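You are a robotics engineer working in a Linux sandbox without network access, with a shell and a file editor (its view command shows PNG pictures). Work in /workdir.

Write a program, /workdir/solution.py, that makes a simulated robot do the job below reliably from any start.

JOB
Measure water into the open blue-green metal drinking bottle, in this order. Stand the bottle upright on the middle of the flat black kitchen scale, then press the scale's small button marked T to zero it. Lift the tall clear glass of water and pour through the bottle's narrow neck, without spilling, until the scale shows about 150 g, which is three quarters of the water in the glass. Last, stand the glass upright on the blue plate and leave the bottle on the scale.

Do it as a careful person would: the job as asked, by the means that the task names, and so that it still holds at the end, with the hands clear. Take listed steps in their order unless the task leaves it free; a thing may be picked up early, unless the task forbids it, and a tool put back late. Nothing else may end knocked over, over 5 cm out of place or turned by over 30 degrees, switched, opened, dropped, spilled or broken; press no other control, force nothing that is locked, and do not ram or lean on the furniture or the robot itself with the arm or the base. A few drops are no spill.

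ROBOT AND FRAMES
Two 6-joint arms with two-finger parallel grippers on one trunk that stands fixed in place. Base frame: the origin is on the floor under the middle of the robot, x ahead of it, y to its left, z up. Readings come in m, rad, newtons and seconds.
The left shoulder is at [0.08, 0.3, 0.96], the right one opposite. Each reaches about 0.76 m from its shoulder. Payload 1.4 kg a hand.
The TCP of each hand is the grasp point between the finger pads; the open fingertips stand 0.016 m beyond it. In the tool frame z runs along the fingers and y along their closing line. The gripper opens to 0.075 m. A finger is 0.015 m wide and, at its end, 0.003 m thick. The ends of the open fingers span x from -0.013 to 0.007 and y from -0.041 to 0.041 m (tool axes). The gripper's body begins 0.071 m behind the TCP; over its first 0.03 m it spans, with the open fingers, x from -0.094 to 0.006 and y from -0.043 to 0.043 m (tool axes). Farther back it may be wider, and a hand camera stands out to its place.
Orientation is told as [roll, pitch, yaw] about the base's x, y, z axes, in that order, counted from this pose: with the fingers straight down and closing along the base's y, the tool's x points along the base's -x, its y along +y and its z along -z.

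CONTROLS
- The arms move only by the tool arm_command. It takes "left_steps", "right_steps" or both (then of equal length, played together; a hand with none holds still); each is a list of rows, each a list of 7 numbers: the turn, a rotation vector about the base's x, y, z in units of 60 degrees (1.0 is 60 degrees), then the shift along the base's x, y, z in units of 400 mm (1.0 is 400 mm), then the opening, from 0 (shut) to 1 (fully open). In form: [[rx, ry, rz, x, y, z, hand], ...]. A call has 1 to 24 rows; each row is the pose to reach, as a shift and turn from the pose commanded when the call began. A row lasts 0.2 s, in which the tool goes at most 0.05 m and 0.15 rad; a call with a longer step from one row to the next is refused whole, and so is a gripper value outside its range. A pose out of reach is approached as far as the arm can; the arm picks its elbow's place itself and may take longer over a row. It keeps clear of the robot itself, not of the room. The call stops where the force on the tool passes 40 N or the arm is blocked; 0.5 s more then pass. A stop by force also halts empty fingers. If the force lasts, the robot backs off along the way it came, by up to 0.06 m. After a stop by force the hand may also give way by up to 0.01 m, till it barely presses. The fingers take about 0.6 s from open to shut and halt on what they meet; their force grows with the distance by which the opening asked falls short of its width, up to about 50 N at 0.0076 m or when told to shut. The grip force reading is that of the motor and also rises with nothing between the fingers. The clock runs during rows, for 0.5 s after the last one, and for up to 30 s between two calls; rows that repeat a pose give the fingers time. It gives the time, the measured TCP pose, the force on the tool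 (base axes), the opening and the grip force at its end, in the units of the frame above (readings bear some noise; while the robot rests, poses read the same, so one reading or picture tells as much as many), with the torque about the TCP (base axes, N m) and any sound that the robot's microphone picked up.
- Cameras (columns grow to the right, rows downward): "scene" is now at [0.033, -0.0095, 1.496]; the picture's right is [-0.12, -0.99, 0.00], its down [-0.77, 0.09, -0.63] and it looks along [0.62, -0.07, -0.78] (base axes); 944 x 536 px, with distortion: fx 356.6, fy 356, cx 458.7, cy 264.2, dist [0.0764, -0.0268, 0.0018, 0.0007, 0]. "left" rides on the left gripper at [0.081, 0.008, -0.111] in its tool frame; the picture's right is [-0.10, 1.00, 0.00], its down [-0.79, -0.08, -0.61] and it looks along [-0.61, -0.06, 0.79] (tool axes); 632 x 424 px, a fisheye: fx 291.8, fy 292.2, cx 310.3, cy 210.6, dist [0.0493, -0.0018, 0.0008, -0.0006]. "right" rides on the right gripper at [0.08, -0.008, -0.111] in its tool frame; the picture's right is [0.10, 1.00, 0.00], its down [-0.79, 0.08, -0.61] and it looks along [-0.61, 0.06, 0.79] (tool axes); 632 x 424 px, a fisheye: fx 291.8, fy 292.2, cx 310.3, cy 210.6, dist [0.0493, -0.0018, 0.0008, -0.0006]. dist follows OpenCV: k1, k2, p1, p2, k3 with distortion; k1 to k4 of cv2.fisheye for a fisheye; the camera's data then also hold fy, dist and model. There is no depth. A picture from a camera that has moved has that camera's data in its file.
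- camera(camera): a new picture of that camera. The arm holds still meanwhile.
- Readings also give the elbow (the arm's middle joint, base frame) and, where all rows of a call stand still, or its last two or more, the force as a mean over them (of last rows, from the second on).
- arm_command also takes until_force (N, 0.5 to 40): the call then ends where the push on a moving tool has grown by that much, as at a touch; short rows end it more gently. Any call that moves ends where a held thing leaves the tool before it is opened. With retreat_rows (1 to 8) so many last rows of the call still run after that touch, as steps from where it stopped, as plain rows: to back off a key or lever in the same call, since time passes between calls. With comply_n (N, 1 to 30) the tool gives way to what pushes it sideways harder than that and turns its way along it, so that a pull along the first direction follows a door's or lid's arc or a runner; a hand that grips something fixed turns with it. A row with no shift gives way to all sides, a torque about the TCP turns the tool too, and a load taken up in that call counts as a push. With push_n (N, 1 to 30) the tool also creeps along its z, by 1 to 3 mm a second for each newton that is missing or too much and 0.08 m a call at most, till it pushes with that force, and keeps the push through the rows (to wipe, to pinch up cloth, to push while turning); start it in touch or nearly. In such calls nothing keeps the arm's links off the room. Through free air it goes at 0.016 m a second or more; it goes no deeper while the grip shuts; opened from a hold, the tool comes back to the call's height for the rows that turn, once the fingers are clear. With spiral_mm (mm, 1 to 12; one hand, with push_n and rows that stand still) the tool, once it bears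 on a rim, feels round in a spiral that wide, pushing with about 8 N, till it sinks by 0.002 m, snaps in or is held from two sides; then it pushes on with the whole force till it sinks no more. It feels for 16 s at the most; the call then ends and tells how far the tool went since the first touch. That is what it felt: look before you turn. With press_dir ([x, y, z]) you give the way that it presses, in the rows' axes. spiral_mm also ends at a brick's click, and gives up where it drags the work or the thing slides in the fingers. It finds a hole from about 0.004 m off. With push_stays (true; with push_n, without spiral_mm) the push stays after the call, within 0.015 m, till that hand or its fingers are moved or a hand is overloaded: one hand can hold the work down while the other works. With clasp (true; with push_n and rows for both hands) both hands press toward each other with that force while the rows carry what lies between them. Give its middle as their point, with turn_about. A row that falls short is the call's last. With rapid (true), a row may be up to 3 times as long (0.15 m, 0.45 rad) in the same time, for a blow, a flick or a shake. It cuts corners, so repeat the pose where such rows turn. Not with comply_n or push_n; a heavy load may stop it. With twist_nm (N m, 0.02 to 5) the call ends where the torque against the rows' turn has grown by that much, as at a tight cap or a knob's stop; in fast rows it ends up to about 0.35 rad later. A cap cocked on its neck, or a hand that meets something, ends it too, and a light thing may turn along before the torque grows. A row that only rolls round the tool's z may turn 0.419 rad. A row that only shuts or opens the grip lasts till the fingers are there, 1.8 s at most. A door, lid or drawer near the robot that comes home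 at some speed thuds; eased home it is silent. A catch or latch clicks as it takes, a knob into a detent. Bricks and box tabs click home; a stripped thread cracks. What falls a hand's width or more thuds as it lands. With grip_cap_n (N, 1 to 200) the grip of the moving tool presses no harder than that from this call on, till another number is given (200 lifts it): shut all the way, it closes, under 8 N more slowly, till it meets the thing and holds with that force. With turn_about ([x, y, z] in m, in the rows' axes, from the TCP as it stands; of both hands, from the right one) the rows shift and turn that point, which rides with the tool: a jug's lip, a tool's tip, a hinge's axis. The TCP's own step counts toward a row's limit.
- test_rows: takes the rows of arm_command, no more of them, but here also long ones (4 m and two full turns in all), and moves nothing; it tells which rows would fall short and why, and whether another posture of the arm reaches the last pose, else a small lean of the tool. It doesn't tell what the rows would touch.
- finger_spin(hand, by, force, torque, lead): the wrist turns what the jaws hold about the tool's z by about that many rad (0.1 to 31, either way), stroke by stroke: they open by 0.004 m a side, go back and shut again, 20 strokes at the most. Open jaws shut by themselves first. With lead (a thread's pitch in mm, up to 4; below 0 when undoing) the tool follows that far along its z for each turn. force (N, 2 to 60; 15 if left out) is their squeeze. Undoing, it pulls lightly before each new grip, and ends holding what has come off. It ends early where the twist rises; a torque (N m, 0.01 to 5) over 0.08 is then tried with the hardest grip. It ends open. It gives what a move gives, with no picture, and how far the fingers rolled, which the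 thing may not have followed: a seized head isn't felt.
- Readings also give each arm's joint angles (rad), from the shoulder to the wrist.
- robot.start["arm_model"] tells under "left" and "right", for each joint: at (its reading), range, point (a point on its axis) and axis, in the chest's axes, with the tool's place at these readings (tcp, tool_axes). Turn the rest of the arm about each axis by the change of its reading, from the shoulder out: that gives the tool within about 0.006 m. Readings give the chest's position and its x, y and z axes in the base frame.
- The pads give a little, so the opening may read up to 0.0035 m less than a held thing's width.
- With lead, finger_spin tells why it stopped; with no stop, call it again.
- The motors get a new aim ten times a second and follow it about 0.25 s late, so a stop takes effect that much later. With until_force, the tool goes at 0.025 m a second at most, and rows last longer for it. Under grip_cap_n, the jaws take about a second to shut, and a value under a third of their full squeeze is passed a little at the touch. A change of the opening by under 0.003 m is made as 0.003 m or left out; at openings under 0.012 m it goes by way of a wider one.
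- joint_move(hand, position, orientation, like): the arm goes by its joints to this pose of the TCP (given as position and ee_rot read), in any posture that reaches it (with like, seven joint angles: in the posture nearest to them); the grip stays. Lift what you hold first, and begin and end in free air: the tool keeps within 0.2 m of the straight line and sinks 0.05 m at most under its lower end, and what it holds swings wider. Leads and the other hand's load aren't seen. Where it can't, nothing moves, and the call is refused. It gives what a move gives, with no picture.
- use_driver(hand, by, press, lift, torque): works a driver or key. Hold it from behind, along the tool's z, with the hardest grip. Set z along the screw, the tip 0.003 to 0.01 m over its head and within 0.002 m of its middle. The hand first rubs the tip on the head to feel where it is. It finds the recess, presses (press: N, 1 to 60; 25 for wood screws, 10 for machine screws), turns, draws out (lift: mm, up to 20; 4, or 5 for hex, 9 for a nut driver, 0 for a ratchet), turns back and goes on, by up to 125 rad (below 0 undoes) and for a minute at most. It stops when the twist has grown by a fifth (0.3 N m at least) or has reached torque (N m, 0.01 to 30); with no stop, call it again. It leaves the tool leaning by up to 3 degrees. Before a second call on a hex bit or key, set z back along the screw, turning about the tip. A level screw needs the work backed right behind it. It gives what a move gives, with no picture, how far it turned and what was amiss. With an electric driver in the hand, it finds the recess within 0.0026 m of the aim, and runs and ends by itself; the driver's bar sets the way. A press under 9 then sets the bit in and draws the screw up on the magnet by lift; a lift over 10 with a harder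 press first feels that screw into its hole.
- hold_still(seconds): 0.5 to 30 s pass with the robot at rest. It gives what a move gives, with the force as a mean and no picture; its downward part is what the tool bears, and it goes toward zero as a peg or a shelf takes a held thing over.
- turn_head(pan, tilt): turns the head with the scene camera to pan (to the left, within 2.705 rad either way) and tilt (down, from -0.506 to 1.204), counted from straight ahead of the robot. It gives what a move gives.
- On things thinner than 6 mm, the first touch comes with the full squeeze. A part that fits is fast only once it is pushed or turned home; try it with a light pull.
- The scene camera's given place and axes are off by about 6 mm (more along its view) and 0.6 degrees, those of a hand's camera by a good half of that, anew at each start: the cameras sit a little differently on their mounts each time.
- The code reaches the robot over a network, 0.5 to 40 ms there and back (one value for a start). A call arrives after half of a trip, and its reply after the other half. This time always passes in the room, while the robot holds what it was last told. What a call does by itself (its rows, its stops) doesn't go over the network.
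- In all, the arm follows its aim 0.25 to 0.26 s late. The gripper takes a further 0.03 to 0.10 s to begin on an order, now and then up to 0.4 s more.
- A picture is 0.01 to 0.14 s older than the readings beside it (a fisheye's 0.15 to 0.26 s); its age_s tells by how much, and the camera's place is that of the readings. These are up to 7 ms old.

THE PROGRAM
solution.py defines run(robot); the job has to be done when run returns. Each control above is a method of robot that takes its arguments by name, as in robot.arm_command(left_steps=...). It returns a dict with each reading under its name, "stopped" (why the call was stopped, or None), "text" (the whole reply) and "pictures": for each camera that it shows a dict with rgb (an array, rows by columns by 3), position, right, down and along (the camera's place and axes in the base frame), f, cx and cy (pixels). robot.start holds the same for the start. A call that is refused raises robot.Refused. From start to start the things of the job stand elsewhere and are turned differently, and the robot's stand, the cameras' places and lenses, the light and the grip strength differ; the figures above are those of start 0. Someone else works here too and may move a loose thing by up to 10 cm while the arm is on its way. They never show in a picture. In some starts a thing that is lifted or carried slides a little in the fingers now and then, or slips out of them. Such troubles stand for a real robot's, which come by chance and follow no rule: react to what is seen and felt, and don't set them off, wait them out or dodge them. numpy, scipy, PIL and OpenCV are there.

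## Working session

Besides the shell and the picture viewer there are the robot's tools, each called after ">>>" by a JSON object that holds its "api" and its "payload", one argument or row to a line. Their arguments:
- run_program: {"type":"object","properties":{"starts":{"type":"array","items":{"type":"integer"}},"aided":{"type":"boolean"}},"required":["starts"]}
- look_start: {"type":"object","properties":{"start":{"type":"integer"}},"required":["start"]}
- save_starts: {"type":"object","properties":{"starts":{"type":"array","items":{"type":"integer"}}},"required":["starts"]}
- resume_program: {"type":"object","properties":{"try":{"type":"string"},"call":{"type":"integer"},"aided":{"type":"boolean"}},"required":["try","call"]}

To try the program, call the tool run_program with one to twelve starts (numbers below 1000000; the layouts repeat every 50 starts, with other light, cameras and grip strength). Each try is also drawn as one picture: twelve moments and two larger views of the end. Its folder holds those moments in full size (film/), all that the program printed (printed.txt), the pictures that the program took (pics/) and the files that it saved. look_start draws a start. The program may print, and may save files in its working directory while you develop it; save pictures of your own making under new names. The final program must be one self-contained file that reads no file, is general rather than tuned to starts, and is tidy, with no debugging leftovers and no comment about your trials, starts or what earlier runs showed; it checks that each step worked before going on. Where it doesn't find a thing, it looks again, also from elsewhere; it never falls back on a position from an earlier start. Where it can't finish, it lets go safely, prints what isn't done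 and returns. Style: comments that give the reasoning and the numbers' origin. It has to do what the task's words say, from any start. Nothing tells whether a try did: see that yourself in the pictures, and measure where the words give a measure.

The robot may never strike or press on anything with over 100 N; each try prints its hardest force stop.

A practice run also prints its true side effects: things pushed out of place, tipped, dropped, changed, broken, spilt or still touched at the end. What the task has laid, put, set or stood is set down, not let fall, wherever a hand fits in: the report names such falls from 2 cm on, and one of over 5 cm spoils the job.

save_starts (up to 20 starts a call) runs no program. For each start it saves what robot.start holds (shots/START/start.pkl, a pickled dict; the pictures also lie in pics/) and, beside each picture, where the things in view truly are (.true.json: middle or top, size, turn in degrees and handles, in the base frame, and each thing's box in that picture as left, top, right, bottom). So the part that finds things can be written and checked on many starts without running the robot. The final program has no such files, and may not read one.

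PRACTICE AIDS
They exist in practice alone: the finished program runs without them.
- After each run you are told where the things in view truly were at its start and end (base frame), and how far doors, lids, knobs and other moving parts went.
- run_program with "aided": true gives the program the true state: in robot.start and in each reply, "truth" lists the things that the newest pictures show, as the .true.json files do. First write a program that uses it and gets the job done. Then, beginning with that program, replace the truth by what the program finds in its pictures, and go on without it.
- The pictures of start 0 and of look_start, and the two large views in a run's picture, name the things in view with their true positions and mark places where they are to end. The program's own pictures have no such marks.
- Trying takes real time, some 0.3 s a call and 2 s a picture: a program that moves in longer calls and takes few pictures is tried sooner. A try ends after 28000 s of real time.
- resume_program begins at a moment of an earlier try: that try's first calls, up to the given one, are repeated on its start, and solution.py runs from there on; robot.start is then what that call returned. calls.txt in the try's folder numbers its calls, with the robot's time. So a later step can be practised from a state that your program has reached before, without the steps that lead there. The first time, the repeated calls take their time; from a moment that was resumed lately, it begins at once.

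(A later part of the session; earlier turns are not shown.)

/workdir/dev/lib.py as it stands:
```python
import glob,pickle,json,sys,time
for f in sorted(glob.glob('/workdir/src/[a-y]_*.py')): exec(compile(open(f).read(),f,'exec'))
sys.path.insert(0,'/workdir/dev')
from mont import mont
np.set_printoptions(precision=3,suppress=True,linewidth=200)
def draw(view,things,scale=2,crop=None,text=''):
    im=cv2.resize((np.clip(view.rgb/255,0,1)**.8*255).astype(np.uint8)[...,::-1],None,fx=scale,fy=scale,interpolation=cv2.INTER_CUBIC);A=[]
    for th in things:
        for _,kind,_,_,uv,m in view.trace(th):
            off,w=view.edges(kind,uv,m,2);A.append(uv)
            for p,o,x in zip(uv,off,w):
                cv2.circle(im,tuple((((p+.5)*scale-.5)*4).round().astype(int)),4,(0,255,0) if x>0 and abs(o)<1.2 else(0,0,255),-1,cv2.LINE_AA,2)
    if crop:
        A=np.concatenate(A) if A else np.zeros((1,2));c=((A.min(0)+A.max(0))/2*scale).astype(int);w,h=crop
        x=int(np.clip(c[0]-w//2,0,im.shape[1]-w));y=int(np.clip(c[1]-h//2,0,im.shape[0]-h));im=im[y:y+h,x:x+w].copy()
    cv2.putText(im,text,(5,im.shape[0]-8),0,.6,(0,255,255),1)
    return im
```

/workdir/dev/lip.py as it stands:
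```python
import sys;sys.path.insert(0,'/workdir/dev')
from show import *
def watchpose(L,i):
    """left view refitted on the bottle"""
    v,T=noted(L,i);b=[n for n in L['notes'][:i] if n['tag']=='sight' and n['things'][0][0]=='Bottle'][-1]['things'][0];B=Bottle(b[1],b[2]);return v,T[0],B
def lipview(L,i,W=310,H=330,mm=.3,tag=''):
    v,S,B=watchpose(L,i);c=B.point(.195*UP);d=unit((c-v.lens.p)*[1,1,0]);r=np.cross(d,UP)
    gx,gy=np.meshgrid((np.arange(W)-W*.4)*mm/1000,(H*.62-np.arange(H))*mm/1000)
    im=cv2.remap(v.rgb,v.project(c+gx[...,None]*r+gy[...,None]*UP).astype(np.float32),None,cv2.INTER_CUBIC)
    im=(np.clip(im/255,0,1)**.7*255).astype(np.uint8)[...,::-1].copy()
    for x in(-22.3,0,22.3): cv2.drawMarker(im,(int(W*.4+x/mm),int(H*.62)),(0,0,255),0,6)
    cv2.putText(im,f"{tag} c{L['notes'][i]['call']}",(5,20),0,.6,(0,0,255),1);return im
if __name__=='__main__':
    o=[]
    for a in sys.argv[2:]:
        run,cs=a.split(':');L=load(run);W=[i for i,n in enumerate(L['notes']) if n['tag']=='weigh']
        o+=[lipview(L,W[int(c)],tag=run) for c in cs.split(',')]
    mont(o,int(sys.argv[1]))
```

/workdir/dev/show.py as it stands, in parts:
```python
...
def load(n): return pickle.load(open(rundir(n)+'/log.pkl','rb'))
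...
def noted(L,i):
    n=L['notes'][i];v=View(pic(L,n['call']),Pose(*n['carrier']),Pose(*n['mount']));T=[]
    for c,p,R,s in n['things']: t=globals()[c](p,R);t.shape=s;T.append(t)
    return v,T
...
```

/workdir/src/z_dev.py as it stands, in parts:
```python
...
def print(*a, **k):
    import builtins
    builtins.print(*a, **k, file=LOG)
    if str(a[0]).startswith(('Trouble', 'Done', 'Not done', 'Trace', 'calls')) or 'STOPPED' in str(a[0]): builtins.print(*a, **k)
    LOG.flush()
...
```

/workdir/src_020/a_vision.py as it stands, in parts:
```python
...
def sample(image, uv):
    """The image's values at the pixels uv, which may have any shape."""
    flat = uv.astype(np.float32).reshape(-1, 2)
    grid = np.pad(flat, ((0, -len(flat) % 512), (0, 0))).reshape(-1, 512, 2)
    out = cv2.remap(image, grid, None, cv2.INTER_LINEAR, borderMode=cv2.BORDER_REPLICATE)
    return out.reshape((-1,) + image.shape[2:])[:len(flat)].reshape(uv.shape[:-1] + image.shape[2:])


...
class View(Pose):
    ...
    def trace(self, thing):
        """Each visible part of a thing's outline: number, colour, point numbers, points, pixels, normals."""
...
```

>>> {"api": "run_program", "payload": {
  "starts": [7,20,21,25,6,28,33,17],
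  "aided": true
}}

```text
start 7: the program ran to its end; ended at 231 s after 247 calls; force stops 0; side effects: none; picture: runs/025_start7/film.png
truly, at the start (base frame, m): drinking bottle middle [0.58, 0.225, 1.007], turned -100.0 degrees; kitchen scale pan top [0.698, 0.05, 0.928], turned -90.0 degrees; kitchen scale tare button middle [0.594, -0.005, 0.929], slid to -0.0 (shut 0.0, open 0.002); tall glass middle [0.638, -0.145, 0.985], turned 36.0 degrees; side plate middle [0.805, -0.14, 0.92], turned -90.0 degrees; dishwasher power button middle [0.477, 0.288, 0.771], slid to -0.0 (shut 0.0, open 0.002); dishwasher program dial middle [0.468, 0.228, 0.777], turned to 0.0 degrees (shut 0.0, open 240.0); dishwasher start button middle [0.477, -0.052, 0.771], slid to -0.0 (shut 0.0, open 0.002); steel scourer middle [0.68, -0.3, 0.926]; top drawer middle [0.686, -0.51, 0.778], slid to 0.0 (shut 0.0, open 0.475); mug middle [0.6, -0.618, 0.957], turned -90.0 degrees; kitchen scale middle [0.68, 0.05, 0.919], turned -90.0 degrees; dish brush middle [0.77, -0.42, 0.93], turned -90.0 degrees; teaspoon middle [0.8, -0.27, 0.917], turned -5.0 degrees; second drawer middle [0.686, -0.51, 0.634], slid to 0.0 (shut 0.0, open 0.475); side plate middle [0.835, 0.31, 0.92], turned -90.0 degrees
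truly, at the end (base frame, m): drinking bottle middle [0.687, 0.039, 1.025], turned -114.0 degrees; kitchen scale pan top [0.698, 0.05, 0.928], turned -90.0 degrees; kitchen scale tare button middle [0.594, -0.005, 0.929], slid to -0.0 (shut 0.0, open 0.002); tall glass middle [0.779, -0.145, 0.991], turned 36.0 degrees; side plate middle [0.805, -0.14, 0.92], turned -90.0 degrees; dishwasher power button middle [0.477, 0.288, 0.771], slid to -0.0 (shut 0.0, open 0.002); dishwasher program dial middle [0.468, 0.228, 0.777], turned to 0.0 degrees (shut 0.0, open 240.0); mug middle [0.6, -0.618, 0.957], turned -90.0 degrees
truly, parts that move: kitchen scale tare button slides from 0 (shut) to 2 (open) mm: -0 at the start, -0 to 0.7 on the way, -0 at the end; dishwasher power button slides from 0 (shut) to 2 (open) mm: -0 at the start, -0 to -0 on the way, -0 at the end; dishwasher program dial turns from 0 (shut) to 240 (open) degrees: 0 at the start, 0 to 0 on the way, 0 at the end; dishwasher start button slides from 0 (shut) to 2 (open) mm: -0 at the start, -0 to -0 on the way, -0 at the end; top drawer slides from 0 (shut) to 475 (open) mm: 0 at the start, 0 to 0 on the way, 0 at the end; second drawer slides from 0 (shut) to 475 (open) mm: 0 at the start, 0 to 0 on the way, 0 at the end; wall cupboard light button slides from 0 (shut) to 2 (open) mm: -0 at the start, -0 to -0 on the way, -0 at the end
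Done: the scale shows 150 g.
calls 248 wall 1233 began 14:43:00 ended 15:04:13

start 20: the program ran to its end; ended at 233 s after 257 calls; force stops 0; side effects: none; picture: runs/025_start20/film.png
truly, at the start (base frame, m): drinking bottle middle [0.543, 0.246, 1.007], turned 140.0 degrees; kitchen scale pan top [0.698, 0.05, 0.928], turned -90.0 degrees; kitchen scale tare button middle [0.594, -0.005, 0.929], slid to -0.0 (shut 0.0, open 0.002); tall glass middle [0.579, -0.205, 0.985], turned 71.0 degrees; side plate middle [0.805, -0.14, 0.92], turned -90.0 degrees; dishwasher power button middle [0.477, 0.288, 0.771], slid to -0.0 (shut 0.0, open 0.002); dishwasher program dial middle [0.468, 0.228, 0.777], turned to 0.0 degrees (shut 0.0, open 240.0); steel scourer middle [0.68, -0.3, 0.926]; dishwasher start button middle [0.477, -0.052, 0.771], slid to -0.0 (shut 0.0, open 0.002); mug middle [0.6, -0.618, 0.957], turned -90.0 degrees; top drawer middle [0.686, -0.51, 0.778], slid to 0.0 (shut 0.0, open 0.475); dish brush middle [0.77, -0.42, 0.93], turned -90.0 degrees; teaspoon middle [0.8, -0.27, 0.917], turned -5.0 degrees; second drawer middle [0.686, -0.51, 0.634], slid to 0.0 (shut 0.0, open 0.475); kitchen scale middle [0.68, 0.05, 0.919], turned -90.0 degrees
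truly, at the end (base frame, m): drinking bottle middle [0.685, 0.043, 1.025], turned 124.0 degrees; kitchen scale pan top [0.698, 0.05, 0.928], turned -90.0 degrees; kitchen scale tare button middle [0.594, -0.005, 0.929], slid to -0.0 (shut 0.0, open 0.002); tall glass middle [0.78, -0.146, 0.991], turned 69.0 degrees; side plate middle [0.805, -0.14, 0.92], turned -90.0 degrees; dishwasher power button middle [0.477, 0.288, 0.771], slid to -0.0 (shut 0.0, open 0.002); dishwasher program dial middle [0.468, 0.228, 0.777], turned to 0.0 degrees (shut 0.0, open 240.0); mug middle [0.6, -0.618, 0.957], turned -90.0 degrees
truly, parts that move: kitchen scale tare button slides from 0 (shut) to 2 (open) mm: -0 at the start, -0 to 0.9 on the way, -0 at the end; dishwasher power button slides from 0 (shut) to 2 (open) mm: -0 at the start, -0 to -0 on the way, -0 at the end; dishwasher program dial turns from 0 (shut) to 240 (open) degrees: 0 at the start, 0 to 0 on the way, 0 at the end; dishwasher start button slides from 0 (shut) to 2 (open) mm: -0 at the start, -0 to -0 on the way, -0 at the end; top drawer slides from 0 (shut) to 475 (open) mm: 0 at the start, 0 to 0 on the way, 0 at the end; second drawer slides from 0 (shut) to 475 (open) mm: 0 at the start, 0 to 0 on the way, 0 at the end; wall cupboard light button slides from 0 (shut) to 2 (open) mm: -0 at the start, -0 to -0 on the way, -0 at the end
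Done: the scale shows 148 g.
calls 258 wall 1263 began 14:42:53 ended 15:04:37

start 21: the program ran to its end; ended at 352 s after 377 calls; force stops 0; side effects: none; picture: runs/025_start21/film.png
truly, at the start (base frame, m): drinking bottle middle [0.573, 0.232, 1.007], turned -164.0 degrees; kitchen scale pan top [0.698, 0.05, 0.928], turned -90.0 degrees; kitchen scale tare button middle [0.594, -0.005, 0.929], slid to -0.0 (shut 0.0, open 0.002); tall glass middle [0.62, -0.191, 0.985], turned 110.0 degrees; side plate middle [0.805, -0.14, 0.92], turned -90.0 degrees; dishwasher power button middle [0.477, 0.288, 0.771], slid to -0.0 (shut 0.0, open 0.002); dishwasher program dial middle [0.468, 0.228, 0.777], turned to 0.0 degrees (shut 0.0, open 240.0); steel scourer middle [0.68, -0.3, 0.926]; dishwasher start button middle [0.477, -0.052, 0.771], slid to -0.0 (shut 0.0, open 0.002); mug middle [0.6, -0.618, 0.957], turned -90.0 degrees; top drawer middle [0.686, -0.51, 0.778], slid to 0.0 (shut 0.0, open 0.475); kitchen scale middle [0.68, 0.05, 0.919], turned -90.0 degrees; dish brush middle [0.77, -0.42, 0.93], turned -90.0 degrees; teaspoon middle [0.8, -0.27, 0.917], turned -5.0 degrees; second drawer middle [0.686, -0.51, 0.634], slid to 0.0 (shut 0.0, open 0.475); side plate middle [0.835, 0.31, 0.92], turned -90.0 degrees
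truly, at the end (base frame, m): drinking bottle middle [0.686, 0.042, 1.025], turned -179.0 degrees; kitchen scale pan top [0.698, 0.05, 0.928], turned -90.0 degrees; kitchen scale tare button middle [0.594, -0.005, 0.929], slid to -0.0 (shut 0.0, open 0.002); tall glass middle [0.782, -0.145, 0.991], turned 112.0 degrees; side plate middle [0.805, -0.14, 0.92], turned -90.0 degrees; dishwasher power button middle [0.477, 0.288, 0.771], slid to -0.0 (shut 0.0, open 0.002); dishwasher program dial middle [0.468, 0.228, 0.777], turned to 0.0 degrees (shut 0.0, open 240.0); mug middle [0.6, -0.618, 0.957], turned -90.0 degrees
truly, parts that move: kitchen scale tare button slides from 0 (shut) to 2 (open) mm: -0 at the start, -0 to 0.2 on the way, -0 at the end; dishwasher power button slides from 0 (shut) to 2 (open) mm: -0 at the start, -0 to -0 on the way, -0 at the end; dishwasher program dial turns from 0 (shut) to 240 (open) degrees: 0 at the start, 0 to 0 on the way, 0 at the end; dishwasher start button slides from 0 (shut) to 2 (open) mm: -0 at the start, -0 to -0 on the way, -0 at the end; top drawer slides from 0 (shut) to 475 (open) mm: 0 at the start, 0 to 0 on the way, 0 at the end; second drawer slides from 0 (shut) to 475 (open) mm: 0 at the start, 0 to 0 on the way, 0 at the end; wall cupboard light button slides from 0 (shut) to 2 (open) mm: -0 at the start, -0 to -0 on the way, -0 at the end
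Trouble: the right hand does not see the bottle where it should be.
Done: the scale shows 146 g.
calls 378 wall 1461 began 14:44:18 ended 15:09:29

start 25: the program ran to its end; ended at 234 s after 255 calls; force stops 0; side effects: none; picture: runs/025_start25/film.png
truly, at the start (base frame, m): drinking bottle middle [0.575, 0.202, 1.007], turned -121.0 degrees; kitchen scale pan top [0.698, 0.05, 0.928], turned -90.0 degrees; kitchen scale tare button middle [0.594, -0.005, 0.929], slid to -0.0 (shut 0.0, open 0.002); tall glass middle [0.577, -0.175, 0.985], turned 89.0 degrees; side plate middle [0.805, -0.14, 0.92], turned -90.0 degrees; dishwasher power button middle [0.477, 0.288, 0.771], slid to -0.0 (shut 0.0, open 0.002); dishwasher program dial middle [0.468, 0.228, 0.777], turned to 0.0 degrees (shut 0.0, open 240.0); steel scourer middle [0.68, -0.3, 0.926]; dishwasher start button middle [0.477, -0.052, 0.771], slid to -0.0 (shut 0.0, open 0.002); mug middle [0.6, -0.618, 0.957], turned -90.0 degrees; top drawer middle [0.686, -0.51, 0.778], slid to 0.0 (shut 0.0, open 0.475); kitchen scale middle [0.68, 0.05, 0.919], turned -90.0 degrees; dish brush middle [0.77, -0.42, 0.93], turned -90.0 degrees; teaspoon middle [0.8, -0.27, 0.917], turned -5.0 degrees; second drawer middle [0.686, -0.51, 0.634], slid to 0.0 (shut 0.0, open 0.475); side plate middle [0.835, 0.31, 0.92], turned -90.0 degrees
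truly, at the end (base frame, m): drinking bottle middle [0.686, 0.038, 1.025], turned -133.0 degrees; kitchen scale pan top [0.698, 0.05, 0.928], turned -90.0 degrees; kitchen scale tare button middle [0.594, -0.005, 0.929], slid to -0.0 (shut 0.0, open 0.002); tall glass middle [0.781, -0.141, 0.991], turned 88.0 degrees; side plate middle [0.805, -0.14, 0.92], turned -90.0 degrees; dishwasher power button middle [0.477, 0.288, 0.771], slid to -0.0 (shut 0.0, open 0.002); dishwasher program dial middle [0.468, 0.228, 0.777], turned to 0.0 degrees (shut 0.0, open 240.0); mug middle [0.6, -0.618, 0.957], turned -90.0 degrees
truly, parts that move: kitchen scale tare button slides from 0 (shut) to 2 (open) mm: -0 at the start, -0 to 0.8 on the way, -0 at the end; dishwasher power button slides from 0 (shut) to 2 (open) mm: -0 at the start, -0 to -0 on the way, -0 at the end; dishwasher program dial turns from 0 (shut) to 240 (open) degrees: 0 at the start, 0 to 0 on the way, 0 at the end; dishwasher start button slides from 0 (shut) to 2 (open) mm: -0 at the start, -0 to -0 on the way, -0 at the end; top drawer slides from 0 (shut) to 475 (open) mm: 0 at the start, 0 to 0 on the way, 0 at the end; second drawer slides from 0 (shut) to 475 (open) mm: 0 at the start, 0 to 0 on the way, 0 at the end; wall cupboard light button slides from 0 (shut) to 2 (open) mm: -0 at the start, -0 to -0 on the way, -0 at the end
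Done: the scale shows 150 g.
calls 256 wall 1248 began 14:42:55 ended 15:04:23

start 6: the program ran to its end; ended at 236 s after 265 calls; force stops 0; side effects: none; picture: runs/025_start6/film.png
truly, at the start (base frame, m): drinking bottle middle [0.458, 0.122, 1.007], turned -105.0 degrees; kitchen scale pan top [0.548, -0.05, 0.928], turned -90.0 degrees; kitchen scale tare button middle [0.444, -0.105, 0.929], slid to -0.0 (shut 0.0, open 0.002); tall glass middle [0.37, -0.244, 0.985], turned 129.0 degrees; side plate middle [0.655, -0.24, 0.92], turned -90.0 degrees; dishwasher power button middle [0.327, 0.188, 0.771], slid to -0.0 (shut 0.0, open 0.002); dishwasher program dial middle [0.318, 0.128, 0.777], turned to 0.0 degrees (shut 0.0, open 240.0); steel scourer middle [0.53, -0.4, 0.926]; mug middle [0.45, -0.718, 0.957], turned -90.0 degrees; tumbler middle [0.41, -0.82, 0.956], turned -90.0 degrees; side plate middle [0.685, 0.21, 0.92], turned -90.0 degrees; dish brush middle [0.62, -0.52, 0.93], turned -90.0 degrees; dishwasher start button middle [0.327, -0.152, 0.771], slid to -0.0 (shut 0.0, open 0.002); top drawer middle [0.536, -0.61, 0.778], slid to 0.0 (shut 0.0, open 0.475); kitchen scale middle [0.53, -0.05, 0.919], turned -90.0 degrees
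truly, at the end (base frame, m): drinking bottle middle [0.554, -0.053, 1.025], turned -116.0 degrees; kitchen scale pan top [0.548, -0.05, 0.928], turned -90.0 degrees; kitchen scale tare button middle [0.444, -0.105, 0.929], slid to -0.0 (shut 0.0, open 0.002); tall glass middle [0.66, -0.241, 0.991], turned 126.0 degrees; side plate middle [0.655, -0.24, 0.92], turned -90.0 degrees; steel scourer middle [0.53, -0.4, 0.926]; dishwasher power button middle [0.327, 0.188, 0.771], slid to -0.0 (shut 0.0, open 0.002); dishwasher start button middle [0.327, -0.152, 0.771], slid to -0.0 (shut 0.0, open 0.002); mug middle [0.45, -0.718, 0.957], turned -90.0 degrees; dishwasher program dial middle [0.318, 0.128, 0.777], turned to 0.0 degrees (shut 0.0, open 240.0); dish brush middle [0.62, -0.52, 0.93], turned -90.0 degrees; teaspoon middle [0.65, -0.37, 0.917], turned -5.0 degrees
truly, parts that move: kitchen scale tare button slides from 0 (shut) to 2 (open) mm: -0 at the start, -0 to 2 on the way, -0 at the end; dishwasher power button slides from 0 (shut) to 2 (open) mm: -0 at the start, -0 to -0 on the way, -0 at the end; dishwasher program dial turns from 0 (shut) to 240 (open) degrees: 0 at the start, 0 to 0 on the way, 0 at the end; dishwasher start button slides from 0 (shut) to 2 (open) mm: -0 at the start, -0 to -0 on the way, -0 at the end; top drawer slides from 0 (shut) to 475 (open) mm: 0 at the start, 0 to 0 on the way, 0 at the end; wall cupboard light button slides from 0 (shut) to 2 (open) mm: -0 at the start, -0 to -0 on the way, -0 at the end
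Done: the scale shows 148 g.
calls 266 wall 1242 began 14:42:56 ended 15:04:21

start 28: the program ran to its end; ended at 231 s after 265 calls; force stops 0; side effects: none; picture: runs/025_start28/film.png
truly, at the start (base frame, m): drinking bottle middle [0.535, 0.268, 1.007], turned 79.0 degrees; kitchen scale pan top [0.548, 0.0, 0.928], turned -90.0 degrees; kitchen scale tare button middle [0.444, -0.055, 0.929], slid to -0.0 (shut 0.0, open 0.002); tall glass middle [0.375, -0.199, 0.985], turned 129.0 degrees; side plate middle [0.655, -0.19, 0.92], turned -90.0 degrees; dishwasher power button middle [0.327, 0.238, 0.771], slid to -0.0 (shut 0.0, open 0.002); dishwasher program dial middle [0.318, 0.178, 0.777], turned to 0.0 degrees (shut 0.0, open 240.0); mug middle [0.45, -0.668, 0.957], turned -90.0 degrees; steel scourer middle [0.53, -0.35, 0.926]; tumbler middle [0.41, -0.77, 0.956], turned -90.0 degrees; kitchen scale middle [0.53, 0.0, 0.919], turned -90.0 degrees; side plate middle [0.685, 0.26, 0.92], turned -90.0 degrees; dish brush middle [0.62, -0.47, 0.93], turned -90.0 degrees; top drawer middle [0.536, -0.56, 0.778], slid to 0.0 (shut 0.0, open 0.475)
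truly, at the end (base frame, m): drinking bottle middle [0.555, 0.002, 1.025], turned 52.0 degrees; kitchen scale pan top [0.548, 0.0, 0.928], turned -90.0 degrees; kitchen scale tare button middle [0.444, -0.055, 0.929], slid to -0.0 (shut 0.0, open 0.002); tall glass middle [0.657, -0.192, 0.991], turned 122.0 degrees; side plate middle [0.655, -0.19, 0.92], turned -90.0 degrees; steel scourer middle [0.53, -0.35, 0.926]; dishwasher power button middle [0.327, 0.238, 0.771], slid to -0.0 (shut 0.0, open 0.002); mug middle [0.45, -0.668, 0.957], turned -90.0 degrees; dishwasher program dial middle [0.318, 0.178, 0.777], turned to 0.0 degrees (shut 0.0, open 240.0); dish brush middle [0.62, -0.47, 0.93], turned -90.0 degrees; tumbler middle [0.41, -0.77, 0.956], turned -90.0 degrees
truly, parts that move: kitchen scale tare button slides from 0 (shut) to 2 (open) mm: -0 at the start, -0 to 1.1 on the way, -0 at the end; dishwasher power button slides from 0 (shut) to 2 (open) mm: -0 at the start, -0 to -0 on the way, -0 at the end; dishwasher program dial turns from 0 (shut) to 240 (open) degrees: 0 at the start, 0 to 0 on the way, 0 at the end; top drawer slides from 0 (shut) to 475 (open) mm: 0 at the start, 0 to 0 on the way, 0 at the end; dishwasher start button slides from 0 (shut) to 2 (open) mm: -0 at the start, -0 to -0 on the way, -0 at the end; wall cupboard light button slides from 0 (shut) to 2 (open) mm: -0 at the start, -0 to -0 on the way, -0 at the end
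Done: the scale shows 148 g.
calls 266 wall 1155 began 14:44:18 ended 15:04:13

start 33: the program ran to its end; ended at 258 s after 295 calls; force stops 0; side effects: none; picture: runs/025_start33/film.png
truly, at the start (base frame, m): drinking bottle middle [0.534, 0.17, 1.007], turned 82.0 degrees; kitchen scale pan top [0.548, 0.0, 0.928], turned -90.0 degrees; kitchen scale tare button middle [0.444, -0.055, 0.929], slid to -0.0 (shut 0.0, open 0.002); tall glass middle [0.354, -0.19, 0.985], turned -9.0 degrees; side plate middle [0.655, -0.19, 0.92], turned -90.0 degrees; dishwasher power button middle [0.327, 0.238, 0.771], slid to -0.0 (shut 0.0, open 0.002); dishwasher program dial middle [0.318, 0.178, 0.777], turned to 0.0 degrees (shut 0.0, open 240.0); mug middle [0.45, -0.668, 0.957], turned -90.0 degrees; steel scourer middle [0.53, -0.35, 0.926]; tumbler middle [0.41, -0.77, 0.956], turned -90.0 degrees; kitchen scale middle [0.53, 0.0, 0.919], turned -90.0 degrees; dish brush middle [0.62, -0.47, 0.93], turned -90.0 degrees; side plate middle [0.685, 0.26, 0.92], turned -90.0 degrees; top drawer middle [0.536, -0.56, 0.778], slid to 0.0 (shut 0.0, open 0.475); dishwasher start button middle [0.327, -0.102, 0.771], slid to -0.0 (shut 0.0, open 0.002)
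truly, at the end (base frame, m): drinking bottle middle [0.55, 0.002, 1.025], turned 66.0 degrees; kitchen scale pan top [0.548, 0.0, 0.928], turned -90.0 degrees; kitchen scale tare button middle [0.444, -0.055, 0.929], slid to -0.0 (shut 0.0, open 0.002); tall glass middle [0.664, -0.186, 0.991], turned -18.0 degrees; side plate middle [0.655, -0.19, 0.92], turned -90.0 degrees; steel scourer middle [0.53, -0.35, 0.926]; dishwasher power button middle [0.327, 0.238, 0.771], slid to -0.0 (shut 0.0, open 0.002); mug middle [0.45, -0.668, 0.957], turned -90.0 degrees; dishwasher program dial middle [0.318, 0.178, 0.777], turned to 0.0 degrees (shut 0.0, open 240.0); dish brush middle [0.62, -0.47, 0.93], turned -90.0 degrees; dishwasher start button middle [0.327, -0.102, 0.771], slid to -0.0 (shut 0.0, open 0.002); tumbler middle [0.41, -0.77, 0.956], turned -90.0 degrees
truly, parts that move: kitchen scale tare button slides from 0 (shut) to 2 (open) mm: -0 at the start, -0 to 2 on the way, -0 at the end; dishwasher power button slides from 0 (shut) to 2 (open) mm: -0 at the start, -0 to -0 on the way, -0 at the end; dishwasher program dial turns from 0 (shut) to 240 (open) degrees: 0 at the start, 0 to 0 on the way, 0 at the end; top drawer slides from 0 (shut) to 475 (open) mm: 0 at the start, 0 to 0 on the way, 0 at the end; dishwasher start button slides from 0 (shut) to 2 (open) mm: -0 at the start, -0 to -0 on the way, -0 at the end; wall cupboard light button slides from 0 (shut) to 2 (open) mm: -0 at the start, -0 to -0 on the way, -0 at the end
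Done: the scale shows 151 g.
calls 296 wall 1250 began 14:44:03 ended 15:05:35

start 17: the program ran to its end; ended at 236 s after 260 calls; force stops 0; side effects: none; picture: runs/025_start17/film.png
truly, at the start (base frame, m): drinking bottle middle [0.527, 0.178, 1.007], turned 3.0 degrees; kitchen scale pan top [0.548, 0.0, 0.928], turned -90.0 degrees; kitchen scale tare button middle [0.444, -0.055, 0.929], slid to -0.0 (shut 0.0, open 0.002); tall glass middle [0.441, -0.135, 0.985], turned 0.0 degrees; side plate middle [0.655, -0.19, 0.92], turned -90.0 degrees; dishwasher power button middle [0.327, 0.238, 0.771], slid to -0.0 (shut 0.0, open 0.002); dishwasher program dial middle [0.318, 0.178, 0.777], turned to 0.0 degrees (shut 0.0, open 240.0); mug middle [0.45, -0.668, 0.957], turned -90.0 degrees; steel scourer middle [0.53, -0.35, 0.926]; tumbler middle [0.41, -0.77, 0.956], turned -90.0 degrees; kitchen scale middle [0.53, 0.0, 0.919], turned -90.0 degrees; dish brush middle [0.62, -0.47, 0.93], turned -90.0 degrees; side plate middle [0.685, 0.26, 0.92], turned -90.0 degrees; top drawer middle [0.536, -0.56, 0.778], slid to 0.0 (shut 0.0, open 0.475)
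truly, at the end (base frame, m): drinking bottle middle [0.553, -0.001, 1.025], turned -14.0 degrees; kitchen scale pan top [0.548, 0.0, 0.928], turned -90.0 degrees; kitchen scale tare button middle [0.444, -0.055, 0.929], slid to -0.0 (shut 0.0, open 0.002); tall glass middle [0.661, -0.191, 0.991], turned -13.0 degrees; side plate middle [0.655, -0.19, 0.92], turned -90.0 degrees; steel scourer middle [0.53, -0.35, 0.926]; mug middle [0.45, -0.668, 0.957], turned -90.0 degrees; dishwasher power button middle [0.327, 0.238, 0.771], slid to -0.0 (shut 0.0, open 0.002); dishwasher program dial middle [0.318, 0.178, 0.777], turned to 0.0 degrees (shut 0.0, open 240.0); dish brush middle [0.62, -0.47, 0.93], turned -90.0 degrees; tumbler middle [0.41, -0.77, 0.956], turned -90.0 degrees; dishwasher start button middle [0.327, -0.102, 0.771], slid to -0.0 (shut 0.0, open 0.002)
truly, parts that move: kitchen scale tare button slides from 0 (shut) to 2 (open) mm: -0 at the start, -0 to 0.6 on the way, -0 at the end; dishwasher power button slides from 0 (shut) to 2 (open) mm: -0 at the start, -0 to -0 on the way, -0 at the end; dishwasher program dial turns from 0 (shut) to 240 (open) degrees: 0 at the start, 0 to 0 on the way, 0 at the end; top drawer slides from 0 (shut) to 475 (open) mm: 0 at the start, 0 to 0 on the way, 0 at the end; dishwasher start button slides from 0 (shut) to 2 (open) mm: -0 at the start, -0 to -0 on the way, -0 at the end; wall cupboard light button slides from 0 (shut) to 2 (open) mm: -0 at the start, -0 to -0 on the way, -0 at the end
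Done: the scale shows 147 g.
calls 261 wall 1208 began 14:44:19 ended 15:05:08
```

```bash
cd /workdir; python3 dev/stream.py 25s7 25s20 25s21 25s25 25s6 25s28 25s33 25s17; python3 dev/liptrue.py 25s7 25s20 25s21 25s25 25s6 25s28 25s33 25s17; grep -nE -B12 -A6 'Trouble' runs/025_start21/notes.txt | cut -c1-190; grep -c short runs/025*/notes.txt
```

```text
25s7   a0.70 l0.72 h36 67:-2(10)w2 71:-6(2)w2 73:1(11)w2 75:2(11)w3 79:2(11)w2
25s20  a0.74 l0.67 h46 65:2(10)w1 69:5(15)w2 71:5(15)w2 73:6(18)w2 75:6(15)w2 75:8(6)w2
25s21  a0.68 l0.73 h34 67:2(9)w2 69:1(9)w2 71:7(15)w2 73:7(13)w2 75:8(13)w2 77:8(15)w2
25s25  a0.69 l0.72 h36 69:1(8)w2 71:-2(3)w2 73:-0(7)w2 75:2(10)w2 77:4(13)w2 77:-2(6)w3 81:-0(9)w2 81:-3(4)w2 82:-6(-2)w2
25s6   a0.81 l0.59 h22 65:1(3)w2 67:0(2)w2 69:2(6)w3 71:3(7)w4 73:0(4)w3 75:3(9)w2 75:5(12)w2 77:2(7)w2 77:1(4)w2 79:-0(3)w2 79:1(4)w2
25s28  a0.81 l0.59 h24 65:0(9)w2 67:-2(4)w3 69:1(8)w2 71:1(8)w3 73:1(9)w3 75:-2(0)w4 77:0(7)w2 77:-1(6)w2 79:1(9)w2 79:-1(5)w2 80:-0(6)w2 80:1(9)w2
25s33  a0.81 l0.59 h20 69:-1(3)w2 71:2(9)w2 73:2(9)w2 75:1(10)w4 77:-0(7)w2 79:2(11)w2 79:4(14)w2 81:2(10)w2 81:0(7)w2
25s17  a0.83 l0.56 h23 69:0(5)w3 71:2(2)w3 73:2(4)w3 75:-3(-3)w2 77:2(7)w3 77:-1(2)w2 81:-1(0)w2
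25s7   45:[-2 -4 -1]  57:[-1 -4 -2]  67:[-1 -2 -2]  73:[-2 0 -1]   77:[-1 1 -2]   81:[-2 0 -2]   true@75 [-1.8 -7.8 28.2]
25s20  45:[0 2 3]     57:[-1 1 2]    67:[-1 2 3]    73:[-1 2 2]    77:[3 6 -1]    81:[-1 1 3]    true@75 [ 0.3 -6.1 34.8]
25s21  45:[-2 3 2]    57:[1 2 1]     67:[1 2 0]     73:[0 4 2]     77:[0 4 3]     81:[1 3 2]     true@75 [ 0.1 -4.7 33.8]
25s25  45:[-2 2 4]    57:[-2 -1 -3]  67:[0 -1 3]    73:[0 -1 3]    77:[1 -1 2]    81:[0 -1 4]    true@75 [ 0.6 -8.  30.3]
25s6   45:[0 2 1]     57:[0 2 2]     67:[2 2 1]     73:[2 2 2]     77:[1 1 2]     81:[2 4 2]     true@75 [ 1.  -3.5 20.1]
25s28  45:[-1 2 1]    57:[1 2 1]     67:[0 -1 2]    73:[0 -1 2]    77:[1 -1 3]    81:[0 0 3]     true@75 [-0.  -6.2 21.2]
25s33  45:[-4 2 1]    57:[-3 1 2]    67:[-1 1 2]    73:[-1 1 2]    77:[-1 0 3]    81:[-1 0 2]    true@75 [-1.  -4.9 20.5]
25s17  45:[-1 2 -1]   57:[1 1 2]     67:[1 1 0]     73:[1 2 1]     77:[1 1 2]     81:[1 1 2]     true@75 [ 1.  -4.  19.3]
{'name': 'tall glass', 'centre': [0.598, -0.072, 1.159], 'size': [0.064, 0.062, 0.15], 'yaw': 32.0, 'tilt': 82, 'foot_top_z': [1.116, 1.202]}
43-33 c128 grip [] gl[-4.2 -0.3 0.1]t13.4/13 (0.38, 0.3, -3.0) h[1. 1.7]p-10
44-34 c132 grip [] gl[-3.8 0.3 0.5]t24.8/24 (0.51, 0.39, -2.0) h[1. 1.6]p-10
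45-35 c133 sight [0.81,0.55] err[-7. 0.3 -7.3][0.4 0.7 -1.1] bo[-6.1 -1.4 0.5] gl[-5.8 -2.3 -0.6]t24.7/24
46-36 c138 grip [] gl[-5.4 -2.2 -2.2]t38.0/37 (0.46, 0.4, -2.0) h[1. 1.5]p-10
47-37 c141 grip [] gl[-5.8 -1.9 -1. ]t44.5/44 (0.42, 0.39, -2.0) h[1. 1.7]p-10
48-38 c142 sight [0.83,0.35] err[-7.5 -0.2 -7.6][0.6 0.5 -1.3] bo[-6.1 -1.4 0.5] gl[-6.4 -2.5 -1.2]t44.4/44
49-39 c147 grip [] gl[-5.8 -3.6 -0.8]t57.0/56 (0.48, 0.4, -2.0) h[1. 1.7]p-10
50-40 c149 grip [] gl[-6.4 -3.6 -0.6]t57.0/56 (0.5, 0.38, -2.0) h[1. 1.7]p-10
51-41 c150 LOST [0.38,0.0] err[-7.3 -0.1 -7.8][0.6 0.6 -1.2] bo[-6.1 -1.4 0.5] gl[-6.4 -3.6 -0.6]t57.0/56
52-42 c158 grip [] gl[-5.6 -4.8 -1.4]t30.9/30 (0.46, 0.38, -2.0) h[1. 1.7]p-10
53-43 c161 grip [] gl[-4.6 -6.4 -3.2]t29.3/29 (0.44, 0.26, -2.0) h[3. 1.9]p-10
54-44 c169 grip [] gl[-5.2 -5.5 -3. ]t3.3/3 (0.36, 0.36, -0.5) h[2.9 2.2]p-10
55:Trouble: the right hand does not see the bottle where it should be.
56-45 c175 grip [] gl[-5. -5. -4.]t1.4/1 (0.34, 0.33, 1.5) h[2.9 2.3]p-10
57-46 c179 grip [] gl[-6.1 -3.4 -4.2]t0.5/2 (0.34, 0.21, 2.0) h[2.9 2.3]p-10
58- sank [27, 25, 21, 17, 13, 9, 5, 1, -3, -5, -6, -6] 
59-47 c203 survey [[0.93,0.14],[0.92,0.21],[1.0],[0.93,0.35]] bl[-5.6 -1.4 0. ] bo[-6.5 -1.5 0.5] gl[-6.3 -1.3 0. ]
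60-watch 0.07
61-48 c206 sight [0.93,0.85] err[ 3.9 1.5 -14.3][0. 4.1 0.4] bo[-6.5 -1.5 0.5] sc[-5.7 -0.5 0. ]
runs/025_start17/notes.txt:0
runs/025_start20/notes.txt:0
runs/025_start21/notes.txt:0
runs/025_start25/notes.txt:0
runs/025_start28/notes.txt:0
runs/025_start33/notes.txt:2
runs/025_start6/notes.txt:0
runs/025_start7/notes.txt:0
```

```bash
cd /workdir; grep -E 'sight|LOST' runs/025_start21/notes.txt | tail -9 | cut -c1-150; grep -E '^pour|sight' runs/025_start20/notes.txt | tail -6| cut -c1-150;  grep -E 'tilt' runs/025_start20/notes.txt | cut -c1-150; python3 dev/show.py 3 0.8 25s21:38 25s21:41 25s21:41r; cp pics/m.png pics/m1.png; python3 dev/lip.py 5 25s20:4,6,8,10,12 25s21:6,8,10,12,14 25s7:4,6,8,10,12
```

```text
48 c206 sight [0.93,0.85] err[ 3.9 1.5 -14.3][0. 4.1 0.4] bo[-6.5 -1.5 0.5] sc[-5.7 -0.5 0. ]
51 c210 sight [0.91,0.91] err[-6.4 -1.8 -2.1][0.7 -0.3 -1.3] gl[-6.3 -1.3 0. ] bo[-6.4 -1.5 0.5]
53 c216 sight [0.88,0.88] err[-6.9 -2. -2.7][0.6 -0. -1.4] gl[-6.3 -1.3 0. ] bo[-6.6 -1.7 0.5]
54 c219 sight [0.84,0.85] err[-4.7 0.2 -1.4][0.6 -0. -0.9] gl[-6.3 -1.3 0. ] bo[-5.7 -0.1 0.5]
55 c221 sight [0.8,0.85] err[-3.6 1.1 -1. ][0.5 0.3 -0.7] gl[-6.3 -1.3 0. ] bo[-5.3 0.5 0.5]
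61 c249 sight [0.78,0.0] err[-3.8 3.8 -5.8][0.2 0.8 -0. ] bo[-6.5 -1.5 0.5] gl[-4. 0.2 -0.2]t0.1/1
64 c259 sight [0.86,0.45] err[-5.5 -0.3 -7.4][0.5 0.8 -0.6] bo[-6.5 -1.5 0.5] gl[-4.5 -3.5 -3.5]t24.6/25
67 c268 sight [0.8,0.55] err[-6.7 0.8 -7.3][0.7 0.7 -0.3] bo[-6.5 -1.5 0.5] gl[-5.3 -2.1 -1.2]t45.0/45
69 c273 sight [0.62,0.35] err[-7.9 0.9 -7.5][1.5 0.2 0.1] bo[-6.5 -1.5 0.5] gl[-5.4 -3. -1.6]t56.1/57
26 c87 sight [0.82,0.86] err[1.1 0.8 1.4][-2.4 -0.7 0.3] gl[-1.9 -1.7 0. ] bo[2.3 0.5 0.5]
pour [  5. -15.] 2.16
35 c124 sight [0.9,0.0] err[0.2 -1.2 -3.5][-2.6 -0.4 0.5] bo[0.9 -2.3 0.5] gl[4.1 -1.9 -1.4]t0.6/6
38 c134 sight [0.92,0.52] err[-0.9 -1.4 -4.2][-2.8 -0. -0.3] bo[0.9 -2.3 0.5] gl[1.9 -2.3 0.9]t24.9/25
42 c146 sight [0.94,0.35] err[-1. 0.1 -3.4][-2.2 -0.4 -1. ] bo[0.9 -2.3 0.5] gl[2.2 -3. -2.4]t44.9/45
45 c153 sight [0.6,0.25] err[-0.9 -0.3 -4.6][-2.4 -0. -1.4] bo[0.9 -2.3 0.5] gl[2.4 -3.7 -0.8]t57.3/57
 tilt 60.0/59.6 miss[-0.5  1.5  1.8] 46 c155 grip [] gl[1.9 -4.2 0.9]t59.7/60 (0.39, 0.39, 0.0) h[2.5 6. ]p-10
 tilt 63.0/62.9 miss[0.2 0.  0.3] 48 c158 grip [] gl[2.2 -3.7 -1.9]t63.0/63 (0.39, 0.39, -0.5) h[2.5 6. ]p-10
 tilt 65.0/65.2 miss[ 1.1  0.1 -3.5] 50 c161 grip [] gl[2.3 -4. -2.3]t65.2/65 (0.42, 0.42, -0.5) h[2.5 5.9]p-10
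 tilt 67.0/66.8 miss[0.5 0.8 0.8] 52 c164 grip [] gl[2.9 -3.6 -2.3]t66.9/67 (0.38, 0.38, -0.5) h[2.5 5.8]p-10
 tilt 69.0/69.1 miss[-0.2  0.4  1.6] 54 c167 grip [] gl[2.2 -3.4 -2.4]t69.2/69 (0.35, 0.35, -1.0) h[2.6 5.5]p-11
 tilt 71.0/70.7 miss[-0.5 -0.   2.3] 56 c170 grip [] gl[2.7 -3.6 -2.7]t70.8/70 (0.35, 0.35, -1.0) h[2.6 5.5]p-11
 tilt 73.0/73.2 miss[ 0.2  0.7 -3.7] 58 c173 grip [] gl[3. -3.1 -1.8]t73.2/73 (0.34, 0.33, -2.5) h[2.6 5.5]p-11
 tilt 75.0/75.2 miss[ 0.1 -0.6  1.2] 60 c176 grip [] gl[2.8 -3.5 -2.3]t75.2/75 (0.34, 0.34, -1.0) h[2.6 5.5]p-11
 tilt 77.0/76.8 miss[-0.9  1.8 -1.8] 62 c179 grip [] gl[0.6 -8.9 1.2]t75.3/77 (0.51, 0.51, 1.0) h[2.6 5.5]p-5
 tilt 79.0/78.8 miss[-2.4  0.1  6. ] 68 c187 grip [] gl[2.5 -7.2 -0.7]t79.4/80 (0.53, 0.34, 1.5) h[1. 6.3]p-8
 tilt 80.5/80.4 miss[-0.1  3.2  2.7] 73 c193 grip [] gl[1. -3. -1.6]t80.6/81 (0.57, 0.57, -0.5) h[1. 6.3]p-8
 tilt 81.0/81.2 miss[ 1.2 -0.6 -2.5] 77 c198 grip [] gl[1.9 -2.8 -2.9]t81.2/81 (0.52, 0.52, -0.5) h[1. 6.4]p-9
```

View /workdir/pics/m1.png

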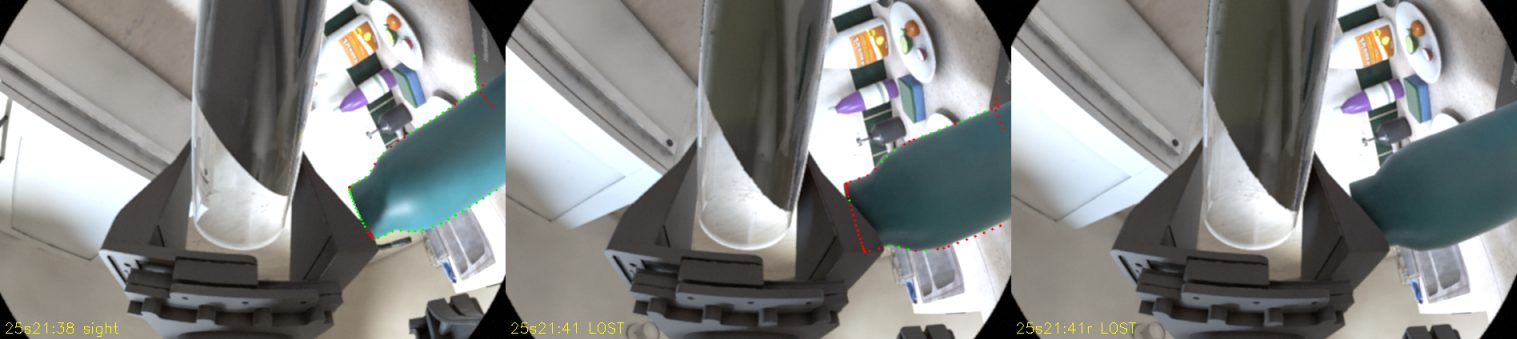

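View /workdir/pics/m.png

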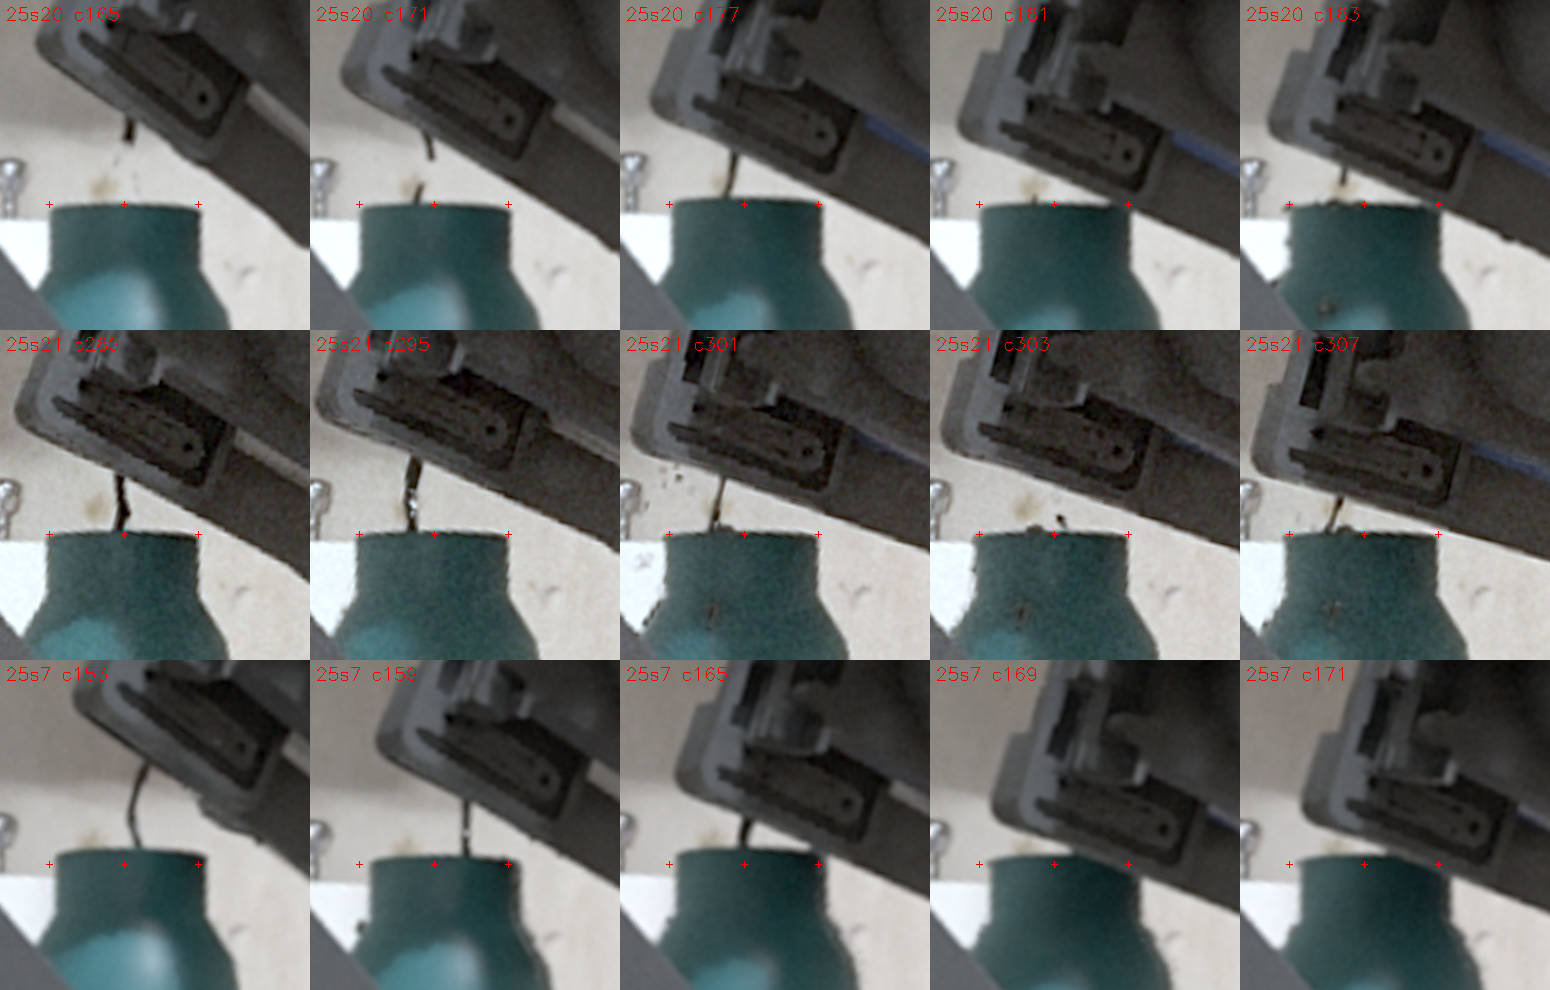

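```bash
cd /workdir; cat > dev/t_teal.py <<'EOF'
import sys;sys.path.insert(0,'/workdir/dev')
from show import *
np.set_printoptions(precision=2,suppress=True,linewidth=200)
for a in sys.argv[1:]:
    r,i=a.split(':');L=load(r);v,T=noted(L,int(i))
    for _,kind,_,_,uv,m in v.trace(T[0]):
        I=sample(v.rgb,uv-3*m)[::6];O=sample(v.rgb,uv+3*m)[::6]
        f=lambda c:(np.minimum(c[:,1],c[:,2])-c[:,0])/(c.sum(1)+40)
        print(a,'in',I.astype(int).tolist()[:14]);print('   ',f(I),'\n   ',f(O))
EOF
python3 dev/t_teal.py 25s21:41 24s7:71; cat dev/t_survey.py | head -30
```

```text
25s21:41 in [[133, 141, 142], [92, 101, 103], [74, 92, 96], [71, 86, 89], [45, 58, 58], [36, 34, 35], [71, 85, 89], [39, 38, 38], [40, 38, 39], [39, 48, 51]]
    [ 0.02  0.03  0.06  0.05  0.06 -0.01  0.05 -0.01 -0.01  0.05] 
    [-0.    0.01  0.   -0.    0.   -0.02 -0.   -0.01 -0.02  0.02]
24s7:71 in [[55, 70, 70], [59, 72, 72], [46, 61, 61], [51, 72, 79], [59, 78, 81], [60, 79, 83], [31, 40, 41], [65, 77, 82], [46, 62, 65], [37, 34, 32], [34, 32, 32], [20, 19, 16], [16, 14, 12], [38, 36, 36]]
    [ 0.06  0.05  0.07  0.09  0.08  0.07  0.06  0.05  0.08 -0.03 -0.01 -0.04 -0.05 -0.01] 
    [ 0.03 -0.03 -0.02 -0.02 -0.01 -0.   -0.01 -0.02  0.   -0.04 -0.05 -0.05 -0.04 -0.01]
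import sys;sys.path.insert(0,'dev')
from lib import *
for s in range(40):
    st=pickle.load(open(f'shots/{s}/start.pkl','rb'));v=View(st['pictures']['scene'])
    T=json.load(open(f'shots/{s}/pics/000_scene.true.json'))['things'];o=f'{s:2d}';t0=time.time();TH=[]
    for cls,n in((Scale,'kitchen scale'),(Bottle,'drinking bottle'),(Glass,'tall glass'),(Plate,'side plate')):
        th=cls();ok=th.locate(v,np.array([.6,0,COUNTER]),(.32,.55));c=[np.array(t['centre'][:2]) for t in T if t['name']==n]
        if ok: TH.append((th,c))
        if cls is Glass or not ok: o+=f' {th.dbg}'
    sh=fit([(v,t) for t,_ in TH],{v:[.006]*3+[.01]*3,**{t:[.05,.05]+t.slack[2:] for t,_ in TH}},(4,3,2,2))
    for (th,c),x in zip(TH,sh):
        e=min([th.p[:2]-x for x in c],key=size)*1000 if c else np.array([999,999])
        o+=f' | {x:.2f} {e[0]:3.0f} {e[1]:3.0f}'+(f' L{th.shape[0]*1000:.0f}' if len(th.shape) else '')
    print(o,f'{time.time()-t0:.1f}s')
```

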